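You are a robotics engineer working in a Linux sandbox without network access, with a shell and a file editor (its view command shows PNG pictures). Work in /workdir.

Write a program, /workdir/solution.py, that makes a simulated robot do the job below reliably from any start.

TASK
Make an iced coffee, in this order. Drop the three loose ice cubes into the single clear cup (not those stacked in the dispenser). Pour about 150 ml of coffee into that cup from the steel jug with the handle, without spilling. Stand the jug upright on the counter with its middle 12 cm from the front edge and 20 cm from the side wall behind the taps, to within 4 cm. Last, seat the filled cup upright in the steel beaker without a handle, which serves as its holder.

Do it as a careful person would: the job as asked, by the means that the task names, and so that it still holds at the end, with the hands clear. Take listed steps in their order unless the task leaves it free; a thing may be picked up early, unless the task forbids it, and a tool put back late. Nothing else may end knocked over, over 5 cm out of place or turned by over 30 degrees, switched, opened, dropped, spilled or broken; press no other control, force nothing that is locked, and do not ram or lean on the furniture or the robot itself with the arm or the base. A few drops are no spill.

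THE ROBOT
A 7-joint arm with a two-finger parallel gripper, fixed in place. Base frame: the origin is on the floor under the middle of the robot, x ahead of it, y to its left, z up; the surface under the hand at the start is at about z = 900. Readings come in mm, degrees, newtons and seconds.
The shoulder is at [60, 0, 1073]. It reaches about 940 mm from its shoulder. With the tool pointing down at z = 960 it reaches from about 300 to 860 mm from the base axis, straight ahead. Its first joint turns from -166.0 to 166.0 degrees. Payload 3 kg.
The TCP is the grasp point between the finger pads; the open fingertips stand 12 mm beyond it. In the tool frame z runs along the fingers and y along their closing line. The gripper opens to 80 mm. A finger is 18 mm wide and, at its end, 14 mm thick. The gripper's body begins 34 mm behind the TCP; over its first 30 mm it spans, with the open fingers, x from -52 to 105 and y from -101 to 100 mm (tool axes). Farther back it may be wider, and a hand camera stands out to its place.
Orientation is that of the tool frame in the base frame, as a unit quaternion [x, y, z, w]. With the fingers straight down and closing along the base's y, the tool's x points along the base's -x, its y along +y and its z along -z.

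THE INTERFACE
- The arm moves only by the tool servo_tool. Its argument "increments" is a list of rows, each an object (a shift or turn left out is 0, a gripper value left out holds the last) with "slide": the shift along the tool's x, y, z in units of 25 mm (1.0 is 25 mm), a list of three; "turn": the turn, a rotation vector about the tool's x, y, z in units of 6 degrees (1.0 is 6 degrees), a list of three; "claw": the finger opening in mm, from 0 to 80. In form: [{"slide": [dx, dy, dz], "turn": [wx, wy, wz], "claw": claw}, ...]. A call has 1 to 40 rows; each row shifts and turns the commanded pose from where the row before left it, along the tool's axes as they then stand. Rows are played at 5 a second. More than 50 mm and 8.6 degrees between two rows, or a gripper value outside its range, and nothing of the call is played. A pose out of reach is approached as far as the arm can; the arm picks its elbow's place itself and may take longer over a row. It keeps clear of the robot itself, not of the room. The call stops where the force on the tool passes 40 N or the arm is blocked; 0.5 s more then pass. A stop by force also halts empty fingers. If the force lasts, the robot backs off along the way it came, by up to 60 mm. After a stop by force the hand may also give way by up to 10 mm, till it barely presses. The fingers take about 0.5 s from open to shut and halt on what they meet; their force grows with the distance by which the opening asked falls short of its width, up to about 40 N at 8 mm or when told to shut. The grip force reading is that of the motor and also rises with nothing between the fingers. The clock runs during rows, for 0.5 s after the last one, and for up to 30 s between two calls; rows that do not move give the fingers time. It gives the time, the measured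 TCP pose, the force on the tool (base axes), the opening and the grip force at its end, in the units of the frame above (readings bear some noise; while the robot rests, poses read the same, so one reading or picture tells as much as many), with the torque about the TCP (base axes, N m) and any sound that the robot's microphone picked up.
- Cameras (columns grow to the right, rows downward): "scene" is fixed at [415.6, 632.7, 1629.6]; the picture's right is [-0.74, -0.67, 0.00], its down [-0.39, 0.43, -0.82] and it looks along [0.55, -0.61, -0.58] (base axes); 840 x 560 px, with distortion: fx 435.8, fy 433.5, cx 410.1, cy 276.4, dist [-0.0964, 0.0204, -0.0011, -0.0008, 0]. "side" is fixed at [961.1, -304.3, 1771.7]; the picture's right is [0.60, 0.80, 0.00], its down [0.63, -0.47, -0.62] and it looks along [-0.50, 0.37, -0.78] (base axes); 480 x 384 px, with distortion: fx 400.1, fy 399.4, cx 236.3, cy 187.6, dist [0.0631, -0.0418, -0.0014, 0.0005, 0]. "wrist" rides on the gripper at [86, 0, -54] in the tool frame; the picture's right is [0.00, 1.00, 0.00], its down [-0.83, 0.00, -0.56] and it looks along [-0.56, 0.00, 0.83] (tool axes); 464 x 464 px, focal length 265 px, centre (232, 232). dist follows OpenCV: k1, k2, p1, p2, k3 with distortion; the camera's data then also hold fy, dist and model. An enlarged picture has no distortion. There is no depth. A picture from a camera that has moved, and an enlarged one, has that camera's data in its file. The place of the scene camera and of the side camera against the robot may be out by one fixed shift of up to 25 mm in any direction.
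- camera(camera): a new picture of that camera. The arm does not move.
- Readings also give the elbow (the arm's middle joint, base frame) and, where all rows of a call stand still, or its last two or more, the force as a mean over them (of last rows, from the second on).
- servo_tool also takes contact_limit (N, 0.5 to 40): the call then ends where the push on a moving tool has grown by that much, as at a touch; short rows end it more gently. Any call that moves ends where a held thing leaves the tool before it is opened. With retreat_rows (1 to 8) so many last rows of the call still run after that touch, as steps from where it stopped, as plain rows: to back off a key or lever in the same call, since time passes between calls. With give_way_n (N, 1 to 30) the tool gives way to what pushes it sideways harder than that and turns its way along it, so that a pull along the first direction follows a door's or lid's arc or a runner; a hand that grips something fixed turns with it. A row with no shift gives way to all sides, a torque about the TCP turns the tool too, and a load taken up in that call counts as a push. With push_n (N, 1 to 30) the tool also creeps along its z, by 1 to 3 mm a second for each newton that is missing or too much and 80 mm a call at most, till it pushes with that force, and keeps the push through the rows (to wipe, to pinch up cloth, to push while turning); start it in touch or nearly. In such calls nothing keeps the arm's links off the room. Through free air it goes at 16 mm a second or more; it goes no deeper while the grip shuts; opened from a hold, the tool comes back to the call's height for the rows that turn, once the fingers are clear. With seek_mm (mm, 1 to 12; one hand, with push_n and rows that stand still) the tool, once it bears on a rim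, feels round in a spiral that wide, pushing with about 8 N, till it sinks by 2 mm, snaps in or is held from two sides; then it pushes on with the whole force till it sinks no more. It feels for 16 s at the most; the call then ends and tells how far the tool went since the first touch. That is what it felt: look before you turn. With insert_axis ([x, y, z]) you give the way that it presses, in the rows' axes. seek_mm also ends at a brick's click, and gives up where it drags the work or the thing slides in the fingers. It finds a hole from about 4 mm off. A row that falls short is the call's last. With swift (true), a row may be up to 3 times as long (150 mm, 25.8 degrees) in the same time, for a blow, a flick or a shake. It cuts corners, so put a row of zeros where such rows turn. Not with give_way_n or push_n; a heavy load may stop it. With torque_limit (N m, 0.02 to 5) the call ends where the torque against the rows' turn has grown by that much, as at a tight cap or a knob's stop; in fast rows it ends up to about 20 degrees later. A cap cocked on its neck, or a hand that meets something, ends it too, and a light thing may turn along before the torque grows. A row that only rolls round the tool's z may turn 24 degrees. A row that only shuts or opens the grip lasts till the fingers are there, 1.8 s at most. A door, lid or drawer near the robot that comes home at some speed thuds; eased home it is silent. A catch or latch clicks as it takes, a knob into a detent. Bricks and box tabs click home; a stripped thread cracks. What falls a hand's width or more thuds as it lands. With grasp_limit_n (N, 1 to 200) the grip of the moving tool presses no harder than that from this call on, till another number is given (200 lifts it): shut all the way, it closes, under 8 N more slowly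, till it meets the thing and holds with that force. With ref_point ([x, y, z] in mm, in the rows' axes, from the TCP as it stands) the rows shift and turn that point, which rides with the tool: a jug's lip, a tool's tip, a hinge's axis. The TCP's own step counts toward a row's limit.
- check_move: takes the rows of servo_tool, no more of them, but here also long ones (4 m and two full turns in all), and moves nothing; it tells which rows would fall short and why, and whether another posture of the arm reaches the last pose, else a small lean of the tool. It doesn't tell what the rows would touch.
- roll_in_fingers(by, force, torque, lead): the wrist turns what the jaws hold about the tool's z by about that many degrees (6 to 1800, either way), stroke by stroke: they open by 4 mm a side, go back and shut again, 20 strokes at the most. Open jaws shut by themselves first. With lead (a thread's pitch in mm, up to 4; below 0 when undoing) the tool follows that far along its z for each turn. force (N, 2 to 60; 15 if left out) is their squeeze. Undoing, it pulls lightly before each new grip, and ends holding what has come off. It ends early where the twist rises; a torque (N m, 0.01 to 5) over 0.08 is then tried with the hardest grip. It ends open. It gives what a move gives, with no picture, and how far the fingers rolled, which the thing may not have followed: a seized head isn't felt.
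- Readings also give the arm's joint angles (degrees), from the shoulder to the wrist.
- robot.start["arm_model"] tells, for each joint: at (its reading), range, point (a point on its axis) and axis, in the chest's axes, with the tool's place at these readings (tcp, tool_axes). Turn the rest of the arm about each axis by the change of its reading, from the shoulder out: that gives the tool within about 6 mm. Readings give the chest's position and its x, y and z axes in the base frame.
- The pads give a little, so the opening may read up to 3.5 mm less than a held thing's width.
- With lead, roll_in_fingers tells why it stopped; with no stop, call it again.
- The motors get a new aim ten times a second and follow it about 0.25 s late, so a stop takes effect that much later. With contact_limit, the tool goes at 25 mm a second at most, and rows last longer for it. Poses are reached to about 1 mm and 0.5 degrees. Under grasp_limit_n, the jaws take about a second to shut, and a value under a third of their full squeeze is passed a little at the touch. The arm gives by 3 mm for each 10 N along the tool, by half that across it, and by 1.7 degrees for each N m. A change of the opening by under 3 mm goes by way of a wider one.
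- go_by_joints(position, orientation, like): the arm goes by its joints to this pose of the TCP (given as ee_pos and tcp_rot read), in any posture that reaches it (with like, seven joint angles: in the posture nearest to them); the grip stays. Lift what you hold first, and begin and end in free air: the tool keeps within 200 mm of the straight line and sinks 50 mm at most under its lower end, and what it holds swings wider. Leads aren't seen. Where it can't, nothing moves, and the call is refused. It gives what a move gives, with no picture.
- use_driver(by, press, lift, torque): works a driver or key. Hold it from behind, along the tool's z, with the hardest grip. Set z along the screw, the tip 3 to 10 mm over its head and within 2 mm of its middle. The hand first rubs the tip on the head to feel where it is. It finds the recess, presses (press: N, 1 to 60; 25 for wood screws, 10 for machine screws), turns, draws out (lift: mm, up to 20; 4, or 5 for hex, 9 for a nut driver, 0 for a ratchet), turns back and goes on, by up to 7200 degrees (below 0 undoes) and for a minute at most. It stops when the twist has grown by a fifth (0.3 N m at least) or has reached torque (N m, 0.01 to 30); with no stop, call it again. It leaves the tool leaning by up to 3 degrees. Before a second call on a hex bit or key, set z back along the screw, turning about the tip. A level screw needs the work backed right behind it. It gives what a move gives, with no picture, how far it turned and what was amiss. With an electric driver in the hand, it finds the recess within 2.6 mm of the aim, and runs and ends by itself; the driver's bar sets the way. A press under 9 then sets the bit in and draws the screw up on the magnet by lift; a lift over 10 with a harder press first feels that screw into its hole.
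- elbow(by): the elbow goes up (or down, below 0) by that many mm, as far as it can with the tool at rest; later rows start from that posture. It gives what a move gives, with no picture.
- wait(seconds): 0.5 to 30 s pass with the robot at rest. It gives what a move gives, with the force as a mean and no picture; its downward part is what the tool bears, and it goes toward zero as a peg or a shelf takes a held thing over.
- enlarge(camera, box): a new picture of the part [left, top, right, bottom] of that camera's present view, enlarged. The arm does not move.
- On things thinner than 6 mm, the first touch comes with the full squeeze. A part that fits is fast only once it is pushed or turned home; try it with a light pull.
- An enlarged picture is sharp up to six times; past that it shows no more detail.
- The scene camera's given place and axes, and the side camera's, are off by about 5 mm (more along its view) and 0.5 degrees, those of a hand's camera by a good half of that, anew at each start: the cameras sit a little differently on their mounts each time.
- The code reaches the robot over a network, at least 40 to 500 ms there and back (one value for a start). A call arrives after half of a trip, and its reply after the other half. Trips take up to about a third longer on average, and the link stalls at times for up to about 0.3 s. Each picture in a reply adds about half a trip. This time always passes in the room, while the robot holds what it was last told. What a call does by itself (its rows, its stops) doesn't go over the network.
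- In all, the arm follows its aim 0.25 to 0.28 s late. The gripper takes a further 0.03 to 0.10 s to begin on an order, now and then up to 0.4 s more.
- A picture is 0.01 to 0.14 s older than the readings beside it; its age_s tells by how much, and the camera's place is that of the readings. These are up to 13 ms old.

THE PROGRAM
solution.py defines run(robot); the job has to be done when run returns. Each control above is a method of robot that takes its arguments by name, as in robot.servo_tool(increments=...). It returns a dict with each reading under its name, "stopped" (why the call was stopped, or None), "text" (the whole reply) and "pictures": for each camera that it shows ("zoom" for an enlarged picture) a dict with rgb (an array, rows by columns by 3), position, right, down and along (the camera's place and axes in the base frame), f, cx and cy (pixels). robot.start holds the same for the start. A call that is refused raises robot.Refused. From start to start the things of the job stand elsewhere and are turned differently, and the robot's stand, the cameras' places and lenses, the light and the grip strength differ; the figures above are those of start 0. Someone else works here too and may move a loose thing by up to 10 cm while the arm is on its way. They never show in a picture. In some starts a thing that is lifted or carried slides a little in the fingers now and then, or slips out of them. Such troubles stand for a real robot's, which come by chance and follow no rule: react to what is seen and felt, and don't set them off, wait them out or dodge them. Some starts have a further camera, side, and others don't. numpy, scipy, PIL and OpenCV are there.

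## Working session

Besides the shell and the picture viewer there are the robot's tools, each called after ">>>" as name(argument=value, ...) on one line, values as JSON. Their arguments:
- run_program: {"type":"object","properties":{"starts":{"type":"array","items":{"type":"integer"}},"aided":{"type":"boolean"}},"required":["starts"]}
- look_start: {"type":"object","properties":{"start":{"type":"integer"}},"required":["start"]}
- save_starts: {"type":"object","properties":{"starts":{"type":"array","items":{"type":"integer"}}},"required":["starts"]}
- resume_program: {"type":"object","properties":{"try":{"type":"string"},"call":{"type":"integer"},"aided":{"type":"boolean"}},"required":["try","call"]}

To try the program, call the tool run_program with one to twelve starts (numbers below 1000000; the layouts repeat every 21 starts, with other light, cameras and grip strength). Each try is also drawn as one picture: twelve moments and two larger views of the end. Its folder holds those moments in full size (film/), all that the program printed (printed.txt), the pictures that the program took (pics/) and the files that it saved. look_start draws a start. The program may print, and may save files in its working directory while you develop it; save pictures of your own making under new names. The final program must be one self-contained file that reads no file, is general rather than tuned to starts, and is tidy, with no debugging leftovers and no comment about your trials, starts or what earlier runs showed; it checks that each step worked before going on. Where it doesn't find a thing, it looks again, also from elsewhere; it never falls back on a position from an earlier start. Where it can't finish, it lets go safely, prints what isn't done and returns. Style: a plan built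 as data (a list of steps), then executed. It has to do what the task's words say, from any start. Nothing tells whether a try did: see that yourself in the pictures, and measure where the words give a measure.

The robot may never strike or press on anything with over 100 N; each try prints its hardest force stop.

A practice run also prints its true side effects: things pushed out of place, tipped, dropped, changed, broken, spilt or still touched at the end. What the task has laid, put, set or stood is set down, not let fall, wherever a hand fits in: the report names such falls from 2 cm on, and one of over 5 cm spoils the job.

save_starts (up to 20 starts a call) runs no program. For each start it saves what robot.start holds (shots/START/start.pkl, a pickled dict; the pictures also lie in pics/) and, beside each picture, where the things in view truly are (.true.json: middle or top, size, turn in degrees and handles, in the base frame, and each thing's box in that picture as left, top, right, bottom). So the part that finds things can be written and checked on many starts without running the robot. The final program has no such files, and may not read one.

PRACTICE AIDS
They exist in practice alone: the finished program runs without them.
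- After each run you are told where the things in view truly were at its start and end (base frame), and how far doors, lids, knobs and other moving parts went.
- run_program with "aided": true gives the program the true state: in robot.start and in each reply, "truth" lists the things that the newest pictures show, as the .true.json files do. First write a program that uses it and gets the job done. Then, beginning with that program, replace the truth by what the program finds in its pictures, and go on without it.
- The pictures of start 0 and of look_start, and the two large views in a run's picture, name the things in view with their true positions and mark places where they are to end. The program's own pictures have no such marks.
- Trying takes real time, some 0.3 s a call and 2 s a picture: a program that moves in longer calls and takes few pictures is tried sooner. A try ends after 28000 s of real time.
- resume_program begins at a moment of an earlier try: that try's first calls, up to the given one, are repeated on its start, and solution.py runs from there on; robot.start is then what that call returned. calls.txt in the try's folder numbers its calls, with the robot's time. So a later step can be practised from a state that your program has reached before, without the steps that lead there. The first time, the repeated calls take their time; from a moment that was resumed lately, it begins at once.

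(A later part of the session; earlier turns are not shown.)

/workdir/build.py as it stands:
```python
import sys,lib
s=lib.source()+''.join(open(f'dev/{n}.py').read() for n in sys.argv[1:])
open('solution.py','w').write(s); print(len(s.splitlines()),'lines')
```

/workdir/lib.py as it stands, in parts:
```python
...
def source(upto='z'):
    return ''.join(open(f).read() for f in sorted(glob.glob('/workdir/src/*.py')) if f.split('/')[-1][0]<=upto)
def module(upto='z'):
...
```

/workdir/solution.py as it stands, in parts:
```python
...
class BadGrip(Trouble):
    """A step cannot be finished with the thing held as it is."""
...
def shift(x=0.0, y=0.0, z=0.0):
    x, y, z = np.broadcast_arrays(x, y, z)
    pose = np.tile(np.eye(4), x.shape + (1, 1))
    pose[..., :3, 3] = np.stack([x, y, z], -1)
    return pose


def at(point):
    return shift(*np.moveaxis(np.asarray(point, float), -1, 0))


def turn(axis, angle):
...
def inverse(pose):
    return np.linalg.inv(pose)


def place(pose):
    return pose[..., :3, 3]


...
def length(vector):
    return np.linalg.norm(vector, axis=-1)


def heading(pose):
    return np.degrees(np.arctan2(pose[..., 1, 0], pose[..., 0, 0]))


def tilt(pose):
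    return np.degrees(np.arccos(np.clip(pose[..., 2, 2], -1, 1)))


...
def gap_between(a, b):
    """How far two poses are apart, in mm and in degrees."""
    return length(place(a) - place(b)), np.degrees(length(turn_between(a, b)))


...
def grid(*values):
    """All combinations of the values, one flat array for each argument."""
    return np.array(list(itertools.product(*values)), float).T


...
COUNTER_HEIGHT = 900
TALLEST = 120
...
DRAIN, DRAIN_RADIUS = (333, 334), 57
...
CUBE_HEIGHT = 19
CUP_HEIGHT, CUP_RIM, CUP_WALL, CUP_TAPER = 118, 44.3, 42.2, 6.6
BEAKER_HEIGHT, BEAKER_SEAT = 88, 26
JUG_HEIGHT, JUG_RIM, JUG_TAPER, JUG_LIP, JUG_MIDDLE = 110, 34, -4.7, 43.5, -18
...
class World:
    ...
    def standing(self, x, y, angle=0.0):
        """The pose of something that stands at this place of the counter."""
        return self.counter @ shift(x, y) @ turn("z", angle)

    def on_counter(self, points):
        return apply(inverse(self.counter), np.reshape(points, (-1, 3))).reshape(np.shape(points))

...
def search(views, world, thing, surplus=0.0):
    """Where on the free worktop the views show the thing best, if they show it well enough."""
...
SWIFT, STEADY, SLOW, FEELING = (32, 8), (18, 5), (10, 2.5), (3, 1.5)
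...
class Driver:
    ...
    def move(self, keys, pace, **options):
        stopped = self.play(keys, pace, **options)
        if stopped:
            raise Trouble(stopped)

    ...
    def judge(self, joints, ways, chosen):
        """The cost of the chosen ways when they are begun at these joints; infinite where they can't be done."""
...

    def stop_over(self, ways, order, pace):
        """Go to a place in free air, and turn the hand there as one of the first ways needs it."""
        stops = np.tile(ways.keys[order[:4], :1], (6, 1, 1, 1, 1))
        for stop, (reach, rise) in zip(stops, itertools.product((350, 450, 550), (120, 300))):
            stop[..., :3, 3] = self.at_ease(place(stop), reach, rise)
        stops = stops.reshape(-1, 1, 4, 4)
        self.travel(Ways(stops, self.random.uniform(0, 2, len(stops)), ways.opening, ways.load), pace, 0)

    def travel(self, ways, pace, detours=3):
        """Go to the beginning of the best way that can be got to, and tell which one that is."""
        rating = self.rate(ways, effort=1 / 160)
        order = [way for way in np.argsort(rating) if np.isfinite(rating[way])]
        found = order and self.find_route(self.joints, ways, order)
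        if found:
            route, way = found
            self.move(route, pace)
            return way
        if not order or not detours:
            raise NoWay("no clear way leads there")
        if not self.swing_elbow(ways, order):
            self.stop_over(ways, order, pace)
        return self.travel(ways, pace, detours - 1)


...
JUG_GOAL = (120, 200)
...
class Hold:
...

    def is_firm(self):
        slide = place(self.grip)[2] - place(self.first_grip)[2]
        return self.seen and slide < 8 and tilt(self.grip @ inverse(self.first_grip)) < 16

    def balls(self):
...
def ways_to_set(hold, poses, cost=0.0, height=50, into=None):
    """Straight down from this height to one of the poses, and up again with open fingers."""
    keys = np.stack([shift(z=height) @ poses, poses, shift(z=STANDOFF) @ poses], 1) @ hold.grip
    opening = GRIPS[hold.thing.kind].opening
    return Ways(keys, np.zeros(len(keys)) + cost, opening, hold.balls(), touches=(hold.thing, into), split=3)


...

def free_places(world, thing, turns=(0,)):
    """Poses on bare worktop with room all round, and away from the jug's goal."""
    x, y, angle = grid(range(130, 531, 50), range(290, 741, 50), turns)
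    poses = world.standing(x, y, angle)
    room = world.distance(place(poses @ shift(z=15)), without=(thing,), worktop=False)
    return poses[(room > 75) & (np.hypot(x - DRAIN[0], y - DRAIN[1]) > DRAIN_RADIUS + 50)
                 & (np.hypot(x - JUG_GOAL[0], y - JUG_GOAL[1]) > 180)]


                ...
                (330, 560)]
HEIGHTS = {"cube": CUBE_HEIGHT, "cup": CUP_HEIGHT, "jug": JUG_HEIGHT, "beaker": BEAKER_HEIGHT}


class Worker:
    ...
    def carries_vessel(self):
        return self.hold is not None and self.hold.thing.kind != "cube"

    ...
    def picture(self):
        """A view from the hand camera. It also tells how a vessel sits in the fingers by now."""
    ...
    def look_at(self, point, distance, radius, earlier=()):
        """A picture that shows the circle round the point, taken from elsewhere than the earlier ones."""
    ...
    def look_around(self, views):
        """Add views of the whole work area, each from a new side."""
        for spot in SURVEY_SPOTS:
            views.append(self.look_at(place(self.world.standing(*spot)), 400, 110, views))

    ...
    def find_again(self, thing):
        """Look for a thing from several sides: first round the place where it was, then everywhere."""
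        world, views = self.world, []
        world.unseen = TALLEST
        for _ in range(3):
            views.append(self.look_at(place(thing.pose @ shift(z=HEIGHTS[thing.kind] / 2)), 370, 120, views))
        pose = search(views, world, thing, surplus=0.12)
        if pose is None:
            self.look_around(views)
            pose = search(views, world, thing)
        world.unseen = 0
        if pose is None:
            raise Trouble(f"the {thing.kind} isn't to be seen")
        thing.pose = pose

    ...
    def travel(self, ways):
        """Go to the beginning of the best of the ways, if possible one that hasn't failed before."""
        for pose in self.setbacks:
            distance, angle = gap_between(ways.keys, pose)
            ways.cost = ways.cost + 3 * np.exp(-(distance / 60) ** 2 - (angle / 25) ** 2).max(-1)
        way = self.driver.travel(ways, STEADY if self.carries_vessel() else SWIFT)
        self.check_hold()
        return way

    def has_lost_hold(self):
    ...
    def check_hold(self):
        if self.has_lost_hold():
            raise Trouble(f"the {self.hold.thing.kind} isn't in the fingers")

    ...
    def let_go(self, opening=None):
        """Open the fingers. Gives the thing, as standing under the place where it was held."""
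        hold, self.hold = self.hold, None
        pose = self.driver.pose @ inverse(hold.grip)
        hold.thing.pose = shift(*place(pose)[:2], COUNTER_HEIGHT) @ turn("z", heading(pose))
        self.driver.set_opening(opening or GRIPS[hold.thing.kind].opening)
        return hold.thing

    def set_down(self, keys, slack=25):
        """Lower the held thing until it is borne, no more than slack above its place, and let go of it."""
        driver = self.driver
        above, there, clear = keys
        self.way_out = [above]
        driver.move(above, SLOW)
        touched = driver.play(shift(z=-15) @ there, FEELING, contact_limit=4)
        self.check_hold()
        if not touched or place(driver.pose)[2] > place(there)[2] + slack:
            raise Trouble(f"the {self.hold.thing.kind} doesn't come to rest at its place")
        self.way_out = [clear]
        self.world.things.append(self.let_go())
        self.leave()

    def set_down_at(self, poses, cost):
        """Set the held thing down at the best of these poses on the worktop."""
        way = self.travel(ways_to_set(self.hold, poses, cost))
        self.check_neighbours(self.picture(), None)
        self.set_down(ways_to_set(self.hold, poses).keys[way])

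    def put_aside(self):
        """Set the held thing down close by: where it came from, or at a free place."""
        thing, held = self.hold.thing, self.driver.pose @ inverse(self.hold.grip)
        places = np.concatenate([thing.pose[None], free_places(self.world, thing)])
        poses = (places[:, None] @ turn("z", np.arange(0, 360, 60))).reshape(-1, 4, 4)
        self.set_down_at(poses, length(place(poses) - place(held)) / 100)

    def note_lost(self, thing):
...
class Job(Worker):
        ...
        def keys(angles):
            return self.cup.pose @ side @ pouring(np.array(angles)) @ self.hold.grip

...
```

View /workdir/v/s.png

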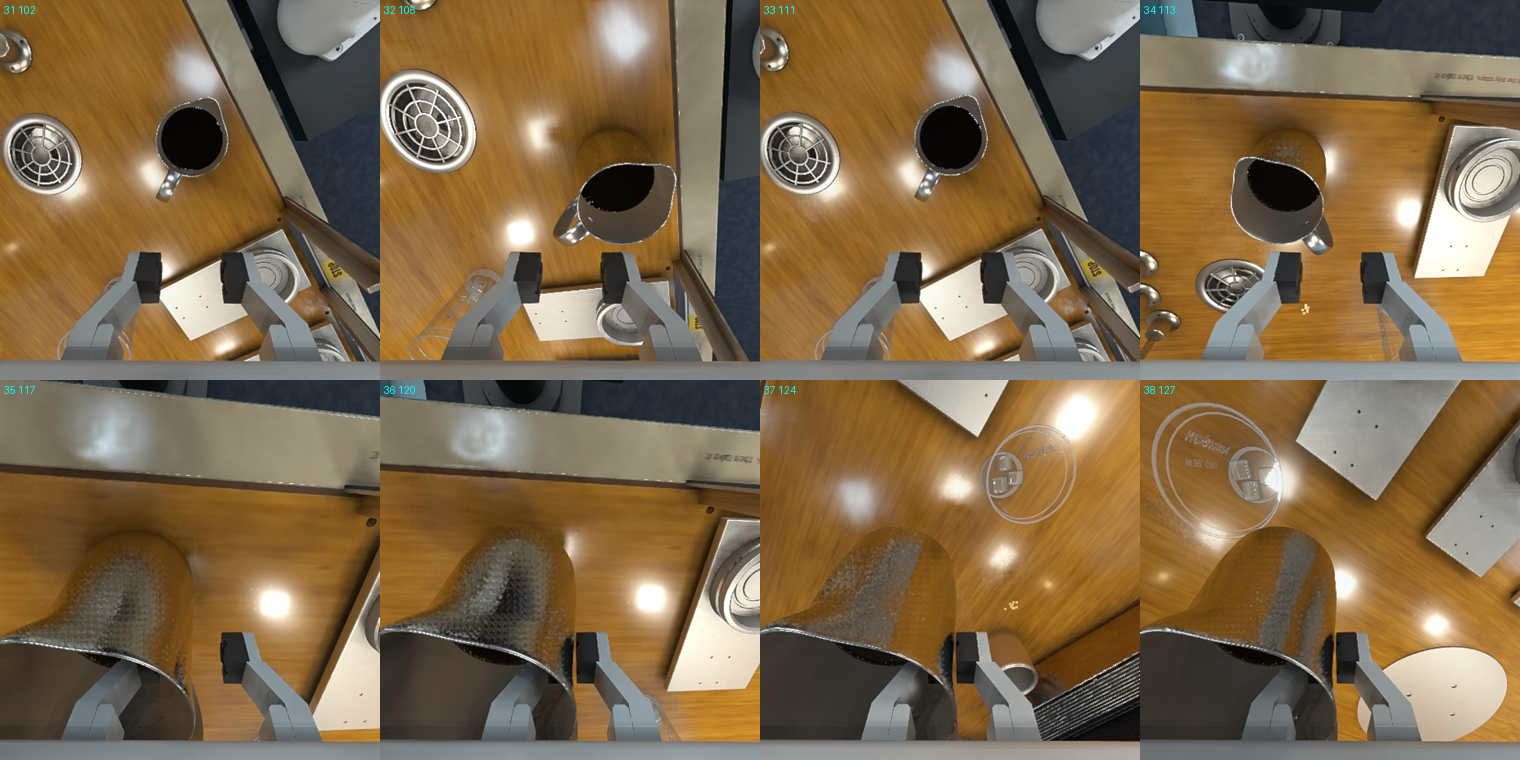

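```bash
cd /workdir; cp -r src src_v3; python3 - <<'E'
import glob
def sub(old,new):
    hit=[p for p in glob.glob('src/*.py') if old in open(p).read()]
    assert len(hit)==1 and open(hit[0]).read().count(old)==1,(old,hit)
    s=open(hit[0]).read(); open(hit[0],'w').write(s.replace(old,new))
sub('''    def stop_over(self, ways, order, pace):''','''    def stop_over(self, ways, order, go_along):''')
sub('''ways.opening, ways.load), pace, 0)''','''ways.opening, ways.load), go_along, 0)''')
sub('''    def travel(self, ways, pace, detours=3):
        """Go to the beginning of the best way that can be got to, and tell which one that is."""''',
'''    def travel(self, ways, go_along, detours=3):
        """Get to the beginning of the best way that can be got to, by go_along(route), and tell which way that is."""''')
sub('''            self.move(route, pace)
''','''            go_along(route)
''')
sub('''            self.stop_over(ways, order, pace)
        return self.travel(ways, pace, detours - 1)''','''            self.stop_over(ways, order, go_along)
        return self.travel(ways, go_along, detours - 1)''')
sub('''def free_places(world, thing, turns=(0,)):
    """Poses on bare worktop with room all round, and away from the jug's goal."""
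    x, y, angle = grid(range(130, 531, 50), range(290, 741, 50), turns)
    poses = world.standing(x, y, angle)
    room = world.distance(place(poses @ shift(z=15)), without=(thing,), worktop=False)
    return poses[(room > 75) & (np.hypot(x - DRAIN[0], y - DRAIN[1]) > DRAIN_RADIUS + 50)
                 & (np.hypot(x - JUG_GOAL[0], y - JUG_GOAL[1]) > 180)]
''','''def is_bare(world, thing, poses):
    """Which of the poses are on bare worktop, with room all round."""
    spots = world.on_counter(place(poses))[..., :2]
    room = world.distance(place(poses @ shift(z=15)), without=(thing,), worktop=False)
    return (room > 75) & (spots[..., 0] > 105) & (length(spots - DRAIN) > DRAIN_RADIUS + 50)


def free_places(world, thing, turns=(0,)):
    """Poses on bare worktop, away from the jug's goal."""
    x, y, angle = grid(range(130, 531, 50), range(290, 741, 50), turns)
    poses = world.standing(x, y, angle)
    return poses[is_bare(world, thing, poses) & (np.hypot(x - JUG_GOAL[0], y - JUG_GOAL[1]) > 180)]
''')
sub('''        world.unseen = TALLEST
        for _ in range(3):
            views.append(self.look_at(place(thing.pose @ shift(z=HEIGHTS[thing.kind] / 2)), 370, 120, views))
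        pose = search(views, world, thing, surplus=0.12)
        if pose is None:
            self.look_around(views)
            pose = search(views, world, thing)
        world.unseen = 0
''','''        world.unseen = TALLEST
        try:
            for _ in range(3):
                views.append(self.look_at(place(thing.pose @ shift(z=HEIGHTS[thing.kind] / 2)), 370, 120, views))
            pose = search(views, world, thing, surplus=0.12)
            if pose is None:
                self.look_around(views)
                pose = search(views, world, thing)
        finally:
            world.unseen = 0
''')
sub('''        way = self.driver.travel(ways, STEADY if self.carries_vessel() else SWIFT)
        self.check_hold()
        return way
''','''        way = self.driver.travel(ways, self.go_along)
        self.check_hold()
        return way

    def go_along(self, route):
        """With a vessel, go in short legs and see between them that it hasn't slid."""
        driver, hold = self.driver, self.hold
        if not self.carries_vessel():
            return driver.move(route, SWIFT)
        legs = np.divide(np.sum(gap_between(route[:-1], route[1:]), -1), LEG).max()
        planned = hold.grip
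        for number, leg in enumerate(np.array_split(route, 1 + int(legs))):
            if number:
                self.check_hold()
                self.picture()
                if hold.slide_since(planned) > 12:
                    raise BadGrip(f"the {hold.thing.kind} has slid in the fingers")
            driver.move(leg, STEADY if hold.is_firm() else SLOW)
''')
sub('''HEIGHTS = {"cube": CUBE_HEIGHT, "cup": CUP_HEIGHT, "jug": JUG_HEIGHT, "beaker": BEAKER_HEIGHT}
''','''HEIGHTS = {"cube": CUBE_HEIGHT, "cup": CUP_HEIGHT, "jug": JUG_HEIGHT, "beaker": BEAKER_HEIGHT}
LEG = (110, 45)  # the longest shift and turn between two looks at a carried vessel
''')
sub('''    def is_firm(self):
        slide = place(self.grip)[2] - place(self.first_grip)[2]
        return self.seen and slide < 8 and tilt(self.grip @ inverse(self.first_grip)) < 16
''','''    def slide_since(self, grip):
        return place(self.grip)[2] - place(grip)[2]

    def is_firm(self):
        return self.seen and self.slide_since(self.first_grip) < 8 and tilt(self.grip @ inverse(self.first_grip)) < 16
''')
sub('''    def set_down(self, keys, slack=25):''','''    def set_down(self, keys, slack=40):''')
sub('''        """Set the held thing down close by: where it came from, or at a free place."""
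        thing, held = self.hold.thing, self.driver.pose @ inverse(self.hold.grip)
        places = np.concatenate([thing.pose[None], free_places(self.world, thing)])
        poses = (places[:, None] @ turn("z", np.arange(0, 360, 60))).reshape(-1, 4, 4)
        self.set_down_at(poses, length(place(poses) - place(held)) / 100)
''','''        """Set the held thing down straight below if it can stand there, or else at the nearest place where it can."""
        driver, thing, held = self.driver, self.hold.thing, self.driver.pose @ inverse(self.hold.grip)
        below = standing_under(held)
        down = ways_to_set(self.hold, below[None], height=place(held)[2] - COUNTER_HEIGHT)
        has_room = length(place(below) - place(thing.pose)) < 20 or is_bare(self.world, thing, below)
        if has_room and np.isfinite(driver.judge(driver.joints, down, [0])[0]):
            return self.set_down(down.keys[0])
        places = at(place(np.concatenate([thing.pose[None], free_places(self.world, thing)])))
        poses = (places[:, None] @ turn("z", heading(held) + np.arange(0, 360, 60))).reshape(-1, 4, 4)
        distance, angle = gap_between(poses, below)
        self.set_down_at(poses, distance / 50 + angle / 40)
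''')
sub('''        pose = self.driver.pose @ inverse(hold.grip)
        hold.thing.pose = shift(*place(pose)[:2], COUNTER_HEIGHT) @ turn("z", heading(pose))
''','''        hold.thing.pose = standing_under(self.driver.pose @ inverse(hold.grip))
''')
sub('''def is_bare(world, thing, poses):''','''def standing_under(pose):
    return shift(*place(pose)[:2], COUNTER_HEIGHT) @ turn("z", heading(pose))


def is_bare(world, thing, poses):''')
E
python3 build.py; awk 'length>120' solution.py; OMP_NUM_THREADS=1 timeout 500 python3 fake.py 0 5 7:1 2>&1 | tail -8; cat fake.py | head -70
```

```text
1588 lines
0 t 374 [196/73] cpu 16 pictures 74 rooms [ 38.2  23.   -0.4 -60.6] cub0 cub20 cub10 jug11 cup14 []
5 t 411 [226/85] cpu 21 pictures 86 rooms [ 28.4  18.5  -0.4 -70.1] cub20 cub10 cub22 cup14 jug11 cup36 []
7:1 t 474 [252/95] cpu 24 pictures 96 rooms [ 37.1   7.3  -0.2 -61.4] cub20 cub20 cub40 jug11 cup36 jug11 cup7 []
import sys,pickle,numpy as np,lib,types,copy,time
from lay import truth
from scipy.spatial.transform import Rotation as Rot
def mod():
    m=types.ModuleType('sol'); sys.modules['sol']=m; src=lib.source()+open('dev/truth_eyes.py').read()+open('dev/log.py').read(); open('/tmp/f.py','w').write(src); exec(compile(src,'/tmp/f.py','exec'),m.__dict__); return m
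class Fake:
    class Refused(Exception): pass
    def __init__(s,S,i,jit=0):
        s.S=S; s.start=pickle.load(open(f'shots/{i}/start.pkl','rb')); s.arm=S.Arm(s.start); s.q=np.array(s.start['joint angles'],float); s.T=s.arm.tool(s.q); s.op=80; s.t=0
        T=truth(i); s.start['truth']=T; s.th=[[S.NAMES[t['name']],S.true_pose(t),t['name']] for t in T if t['name'] in S.NAMES]; s.held=None; s.ml=0; s.rooms=[]; s.w=S.World(S.true_counter(T)); s.info=[]
        rng=np.random.default_rng(jit)
        if jit:
            for t in s.th:
                for _ in range(50):
                    p=S.shift(*rng.uniform(-70,70,2))@t[1]@S.turn('z',rng.uniform(0,360)); s.w.things=[S.Thing(o[0],None,o[1]) for o in s.th if o is not t]
                    B=np.array([(x,0,20,r) for x,r,_,_ in S.CYLINDERS[t[0]]]); u=s.w.on_counter(S.place(p))
                    if s.w.clearance(p[None],B,worktop=False)[0]>15 and u[0]>(60 if t[0]=='cube' else 85) and np.hypot(*p[:2,3])<max(np.hypot(*t[1][:2,3])+20,880): t[1]=p; break
            s.w.things=[]
    def rep(s,**k):
        S=s.S; tr=[]
        for t in s.th:
            p=s.T@s.g if t is s.held else t[1]; c=S.place(p@S.shift(-18 if t[0]=='jug' else 0,0,S.HEIGHTS[t[0]]/2))
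            tr.append(dict(name=t[2],centre=c,yaw=S.heading(p)+(180 if t[0]=='jug' else 0),tilt=S.tilt(p),foot_top_z=[p[2,3]]))
        return dict(time=s.t,ee_pos=S.place(s.T),tcp_rot=Rot.from_matrix(s.T[:3,:3]).as_quat(),opening=s.op,stopped=None,truth=tr,torque=[0,0,0],**{'joint angles':s.q})|k
    def camera(s,camera):
        c=s.T@s.S.CAMERA_IN_TOOL; r=s.rep(); r['pictures']={camera:dict(right=c[:3,0],down=c[:3,1],along=c[:3,2],position=c[:3,3],f=265.4,cx=232,cy=232,rgb=np.zeros((464,464,3),np.uint8))}; return r
    def wait(s,seconds):
        s.t+=seconds
        if s.held and s.held[0]=='jug': s.ml=max(s.ml,(s.S.tilt(s.T@s.g)-53)*9)
        return s.rep(**{'mean force':[0,0,{'jug':-4.5+s.ml/102,'cup':-1.9,'cube':-.08,None:0}[s.held and s.held[0]]]})
    def go_by_joints(s,position,orientation,like):
        s.q,ok=s.arm.solve(np.array(like)+np.random.normal(size=7),s.T,4); s.t+=2; s.info.append('SWING'); return s.rep()
    def servo_tool(s,increments,contact_limit=None,**k):
        S=s.S; assert len(increments)<=40; s.t+=.6; Q=[]; stop=None
        for r in increments:
            s.t+=.2
            if 'claw' in r:
                s.op=r['claw']
                if s.op==0:
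                    t=min([t for t in s.th if t[1][2,3]<905],key=lambda t:S.length(S.place(t[1]@S.shift(z=S.HEIGHTS[t[0]]))-S.place(s.T))); s.held=t; s.g=S.inverse(s.T)@t[1]; s.op={'cube':20,'jug':15 if np.hypot(*(S.inverse(t[1])@s.T)[:2,3])>45 else 2,'cup':2.3}[t[0]]
                    s.info.append(f"{t[0][:3]}{180-S.tilt(s.T):.0f}")
                elif s.held: s.held[1]=s.T@s.g; s.held=None
                continue
            assert np.linalg.norm(r['slide'])<=2 and np.linalg.norm(r['turn'])*6<=8.6
            s.T=s.T@S.at(np.multiply(r['slide'],25))@S.turned(np.radians(np.multiply(r['turn'],6))); s.q,ok=s.arm.solve(s.q,s.T,4); Q.append(s.q)
            if not ok: s.T=s.arm.tool(s.q); stop='short'; break
            if contact_limit and s.held and (s.T@s.g)[2,3]<(926 if s.held[0]=='cup' and any(t[0]=='beaker' and np.hypot(*(t[1]-s.T@s.g)[:2,3])<9 for t in s.th) else 900): stop='as much as was asked'; break
        if Q:
            Q=np.array(Q); s.w.things=[S.Thing(t[0],None,t[1]) for t in s.th if t is not s.held and t[1][2,3]<905]
            a=s.w.arm_clearance(s.arm,Q).min(); s.w.things=[]
            s.rooms.append((a,s.w.clearance(s.arm.tool(Q),S.HAND_BALLS).min(),-s.arm.strain(Q).max(),-abs(Q[:,2]).max()))
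        return s.rep(stopped=stop)
if __name__=='__main__':
    import io,contextlib
    for a in sys.argv[1:]:
        i,j=(list(map(int,a.split(':')))+[0])[:2]; S=mod(); f=Fake(S,i,j); o=io.StringIO(); S.pickle=types.SimpleNamespace(dump=lambda *a:0)
        with contextlib.redirect_stdout(o): S.run(f)
        L=o.getvalue().splitlines(); print(a,'t',round(f.t),L[-1],'rooms',np.min(f.rooms,0).round(1),' '.join(f.info),[l[:70] for l in L[:-1] if 'done:' not in l[:18] and 'are poured' not in l][:3],flush=True)
```

```bash
cd /workdir && ls -la . v src dev && wc -l solution.py && cat r3.py dev/x_slid.py
```

```text
.:
total 476
drwxr-xr-x  13 agent agent  4096 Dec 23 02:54 .
drwxr-xr-x  22 root  root   4096 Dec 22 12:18 ..
drwxr-xr-x   2 agent agent  4096 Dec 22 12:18 __pycache__
-rw-r--r--   1 agent agent   688 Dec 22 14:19 a1.py
-rw-r--r--   1 agent agent   686 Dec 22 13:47 a2.py
-rw-r--r--   1 agent agent   943 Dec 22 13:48 a3.py
-rw-r--r--   1 agent agent  1110 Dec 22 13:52 a4.py
-rw-r--r--   1 agent agent   932 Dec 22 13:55 a5.py
-rw-r--r--   1 agent agent  1131 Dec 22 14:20 b1.py
-rw-r--r--   1 agent agent   897 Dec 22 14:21 b2.py
-rw-r--r--   1 agent agent  1263 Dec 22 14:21 b3.py
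-rw-r--r--   1 agent agent  1973 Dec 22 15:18 b4.py
-rw-r--r--   1 agent agent  1160 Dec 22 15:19 b5.py
-rw-r--r--   1 agent agent  1195 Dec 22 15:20 b6.py
-rw-r--r--   1 agent agent   157 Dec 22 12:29 build.py
-rw-r--r--   1 agent agent  2111 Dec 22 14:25 c1.py
-rw-r--r--   1 agent agent  1144 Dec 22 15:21 c2.py
-rw-r--r--   1 agent agent   907 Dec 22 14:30 c3.py
-rw-r--r--   1 agent agent  1917 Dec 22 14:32 c4.py
-rw-r--r--   1 agent agent   636 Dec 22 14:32 c5.py
-rw-r--r--   1 agent agent   821 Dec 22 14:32 c6.py
-rw-r--r--   1 agent agent  1353 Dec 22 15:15 d1.py
-rw-r--r--   1 agent agent   797 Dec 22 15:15 d2.py
-rw-r--r--   1 agent agent   529 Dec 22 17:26 d3.py
drwxr-xr-x   2 agent agent  4096 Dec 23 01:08 dev
-rw-r--r--   1 agent agent  1241 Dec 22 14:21 ds.py
-rw-r--r--   1 agent agent  1983 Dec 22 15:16 e1.py
-rw-r--r--   1 agent agent  2866 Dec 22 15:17 e2.py
-rw-r--r--   1 agent agent  1441 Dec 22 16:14 ev.py
-rw-r--r--   1 agent agent  2524 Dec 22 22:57 f1.txt
-rw-r--r--   1 agent agent  2143 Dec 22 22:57 f2.txt
-rw-r--r--   1 agent agent  4538 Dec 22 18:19 fake.py
-rw-r--r--   1 agent agent  2713 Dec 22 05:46 geo.py
-rw-r--r--   1 agent agent  1428 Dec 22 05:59 kin0.py
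-rw-r--r--   1 agent agent  1262 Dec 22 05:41 lay.py
-rw-r--r--   1 agent agent   480 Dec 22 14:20 lg.py
-rw-r--r--   1 agent agent   358 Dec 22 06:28 lib.py
-rw-r--r--   1 agent agent     0 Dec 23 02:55 log.pkl
-rw-r--r--   1 agent agent   551 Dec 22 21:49 m1.py
-rw-r--r--   1 agent agent   840 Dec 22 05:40 mont.py
-rw-r--r--   1 agent agent  3827 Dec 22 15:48 mounts.pkl
-rw-r--r--   1 agent agent 60452 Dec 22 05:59 nulllog.pkl
-rw-r--r--   1 agent agent   506 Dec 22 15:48 p1.py
-rw-r--r--   1 agent agent   643 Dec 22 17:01 p10.py
-rw-r--r--   1 agent agent   967 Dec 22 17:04 p11.py
-rw-r--r--   1 agent agent  1292 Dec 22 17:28 p12.py
-rw-r--r--   1 agent agent  1862 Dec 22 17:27 p13.py
-rw-r--r--   1 agent agent   799 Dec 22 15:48 p2.py
-rw-r--r--   1 agent agent   974 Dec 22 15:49 p3.py
-rw-r--r--   1 agent agent   958 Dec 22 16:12 p4.py
-rw-r--r--   1 agent agent   942 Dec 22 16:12 p5.py
-rw-r--r--   1 agent agent   835 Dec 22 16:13 p6.py
-rw-r--r--   1 agent agent   630 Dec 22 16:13 p7.py
-rw-r--r--   1 agent agent  1139 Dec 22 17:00 p8.py
-rw-r--r--   1 agent agent  1835 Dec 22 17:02 p9.py
drwxr-xr-x   2 agent agent  4096 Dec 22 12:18 pics
-rw-r--r--   1 agent agent  1217 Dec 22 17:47 q1.py
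-rw-r--r--   1 agent agent   877 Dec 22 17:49 q2.py
-rw-r--r--   1 agent agent  1175 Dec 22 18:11 q3.py
-rw-r--r--   1 agent agent  1075 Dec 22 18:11 q4.py
-rw-r--r--   1 agent agent   824 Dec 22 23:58 q5.py
-rw-r--r--   1 agent agent   894 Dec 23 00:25 r1.py
-rw-r--r--   1 agent agent  1150 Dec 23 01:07 r2.py
-rw-r--r--   1 agent agent   556 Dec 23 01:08 r3.py
drwxr-xr-x 133 agent agent  4096 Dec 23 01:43 runs
drwxr-xr-x  42 agent agent  4096 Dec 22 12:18 shots
-rw-r--r--   1 agent agent 74722 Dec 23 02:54 solution.py
drwxr-xr-x   2 agent agent  4096 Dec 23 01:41 src
drwxr-xr-x   2 agent agent  4096 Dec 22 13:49 src_v1
drwxr-xr-x   2 agent agent  4096 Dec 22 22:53 src_v2
drwxr-xr-x   2 agent agent  4096 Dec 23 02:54 src_v3
drwxr-xr-x   3 agent agent  4096 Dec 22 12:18 start0
-rw-r--r--   1 agent agent   853 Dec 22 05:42 t1.py
-rw-r--r--   1 agent agent  1403 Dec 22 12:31 t10.py
-rw-r--r--   1 agent agent   984 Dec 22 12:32 t11.py
-rw-r--r--   1 agent agent  1321 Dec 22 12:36 t12.py
-rw-r--r--   1 agent agent   580 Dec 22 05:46 t2.py
-rw-r--r--   1 agent agent   952 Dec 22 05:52 t3.py
-rw-r--r--   1 agent agent  2510 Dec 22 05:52 t4.py
-rw-r--r--   1 agent agent  1438 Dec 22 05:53 t5.py
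-rw-r--r--   1 agent agent   406 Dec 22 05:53 t6.py
-rw-r--r--   1 agent agent  1034 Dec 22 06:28 t7.py
-rw-r--r--   1 agent agent   879 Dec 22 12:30 t8.py
-rw-r--r--   1 agent agent  1047 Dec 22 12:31 t9.py
-rw-r--r--   1 agent agent   666 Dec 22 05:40 tab.py
drwxr-xr-x   2 agent agent  4096 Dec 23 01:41 v
-rw-r--r--   1 agent agent  3626 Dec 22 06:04 xlib.py

dev:
total 60
drwxr-xr-x  2 agent agent 4096 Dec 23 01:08 .
drwxr-xr-x 13 agent agent 4096 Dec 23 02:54 ..
-rw-r--r--  1 agent agent  787 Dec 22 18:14 elbow_test.py
-rw-r--r--  1 agent agent 1737 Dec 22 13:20 exp_grip.py
-rw-r--r--  1 agent agent 1051 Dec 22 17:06 faults.py
-rw-r--r--  1 agent agent 3001 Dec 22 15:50 log.py
-rw-r--r--  1 agent agent  267 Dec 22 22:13 show.py
-rw-r--r--  1 agent agent 1471 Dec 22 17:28 truth_eyes.py
-rw-r--r--  1 agent agent  952 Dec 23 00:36 x_lat.py
-rw-r--r--  1 agent agent  924 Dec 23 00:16 x_lift.py
-rw-r--r--  1 agent agent 1739 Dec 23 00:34 x_rim.py
-rw-r--r--  1 agent agent 1527 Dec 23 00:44 x_same.py
-rw-r--r--  1 agent agent 1939 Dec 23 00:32 x_side.py
-rw-r--r--  1 agent agent 1295 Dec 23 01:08 x_slid.py
-rw-r--r--  1 agent agent 3051 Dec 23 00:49 x_stat.py

src:
total 96
drwxr-xr-x  2 agent agent  4096 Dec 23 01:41 .
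drwxr-xr-x 13 agent agent  4096 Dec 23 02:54 ..
-rw-r--r--  1 agent agent  3630 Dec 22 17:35 a_geometry.py
-rw-r--r--  1 agent agent  5330 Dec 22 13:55 b_arm.py
-rw-r--r--  1 agent agent  6834 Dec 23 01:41 c_world.py
-rw-r--r--  1 agent agent  4923 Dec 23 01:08 d_view.py
-rw-r--r--  1 agent agent 12843 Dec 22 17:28 e_sight.py
-rw-r--r--  1 agent agent 11760 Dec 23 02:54 f_motion.py
-rw-r--r--  1 agent agent  7305 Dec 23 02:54 g_ways.py
-rw-r--r--  1 agent agent 22097 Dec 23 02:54 h_job.py

v:
total 9868
drwxr-xr-x  2 agent agent    4096 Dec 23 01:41 .
drwxr-xr-x 13 agent agent    4096 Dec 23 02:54 ..
-rw-r--r--  1 agent agent 1968497 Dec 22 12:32 a.png
-rw-r--r--  1 agent agent 1527276 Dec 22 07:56 b.png
-rw-r--r--  1 agent agent 1068136 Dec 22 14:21 m.png
-rw-r--r--  1 agent agent    2333 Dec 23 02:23 mem.txt
-rw-r--r--  1 agent agent 1526496 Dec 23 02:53 s.png
-rw-r--r--  1 agent agent   72563 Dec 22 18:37 solution_a.py
-rw-r--r--  1 agent agent   72959 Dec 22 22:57 solution_b.py
-rw-r--r--  1 agent agent   73119 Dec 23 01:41 solution_c.py
-rw-r--r--  1 agent agent 1957949 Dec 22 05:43 top.png
-rw-r--r--  1 agent agent 1813806 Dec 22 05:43 top_raw.png
1588 solution.py
import sys,json,numpy as np,lib
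from PIL import Image
S=lib.module(); s=sys.argv[1]
V=[]
for f,o in ((f'runs/048_start{s}/pics/000_wrist.png',80),):
    j=json.load(open(f[:-3]+'json')); j['rgb']=np.array(Image.open(f).convert('RGB')); V.append(S.View.of(j))
m=S.fit_mount(V,80)
D={'104':((360,-80,900,-90),(634,198),(833,367)),'122':((594,57,900,-45),(841,320),(523,470)),'7':((330,510,900,0),(232,766),(75,696))}[s]
open('solution.py','w').write(lib.source()+open('dev/x_slid.py').read()+f'\nMOUNT={m.tolist()}\nCORNER,CUP,BEAKER={D}\n'); print(m[:3,3])

NAMES={'ice cube':'cube','plastic cup':'cup','steel milk jug':'jug','steel beaker':'beaker'}
def true_pose(t):
    k=NAMES[t['name']]; c=t['centre']
    if k=='jug': return shift(c[0],c[1],900)@turn('z',t['yaw']+180)@shift(18)
    return shift(c[0],c[1],900)@turn('z',t['yaw'])
import json
_pic=Worker.picture
def picture(self):
    v=_pic(self)
    if self.carries_vessel():
        h=self.hold; print('   grip seen',h.seen,'slide %.1f swing %.1f'%(place(h.grip)[2]-place(h.first_grip)[2],tilt(h.grip@inverse(h.first_grip))),'tool z %.0f'%self.driver.pose[2,3])
    return v
Worker.picture=picture
def run(robot):
    job=Job(robot); w=job.world; d=job.driver; w.unseen=0; job.mount=np.array(MOUNT)
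    w.counter=shift(*CORNER[:3])@turn('z',CORNER[3]+90)@shift(-160,-310)
    t=[t for t in robot.camera(camera='wrist')['truth'] if 'jug' in t['name']][0]; print(t,d.pose[2,3])
    job.jug.pose=true_pose(t); job.cup.pose=shift(*CUP,900); job.beaker.pose=shift(*BEAKER,900); w.things=[job.cup,job.beaker]
    job.hold=Hold(job.jug,inverse(job.jug.pose)@shift(z=-220)@d.pose); job.full_weight=d.weigh(10)
    def until_regrip(job):
        job.inspect(job.cup) if job.hold else job.take_jug_to_pour()
        job.check_firm()
    print(carry_out(job,Step('slid',until_regrip)))
    job.give_up()
```

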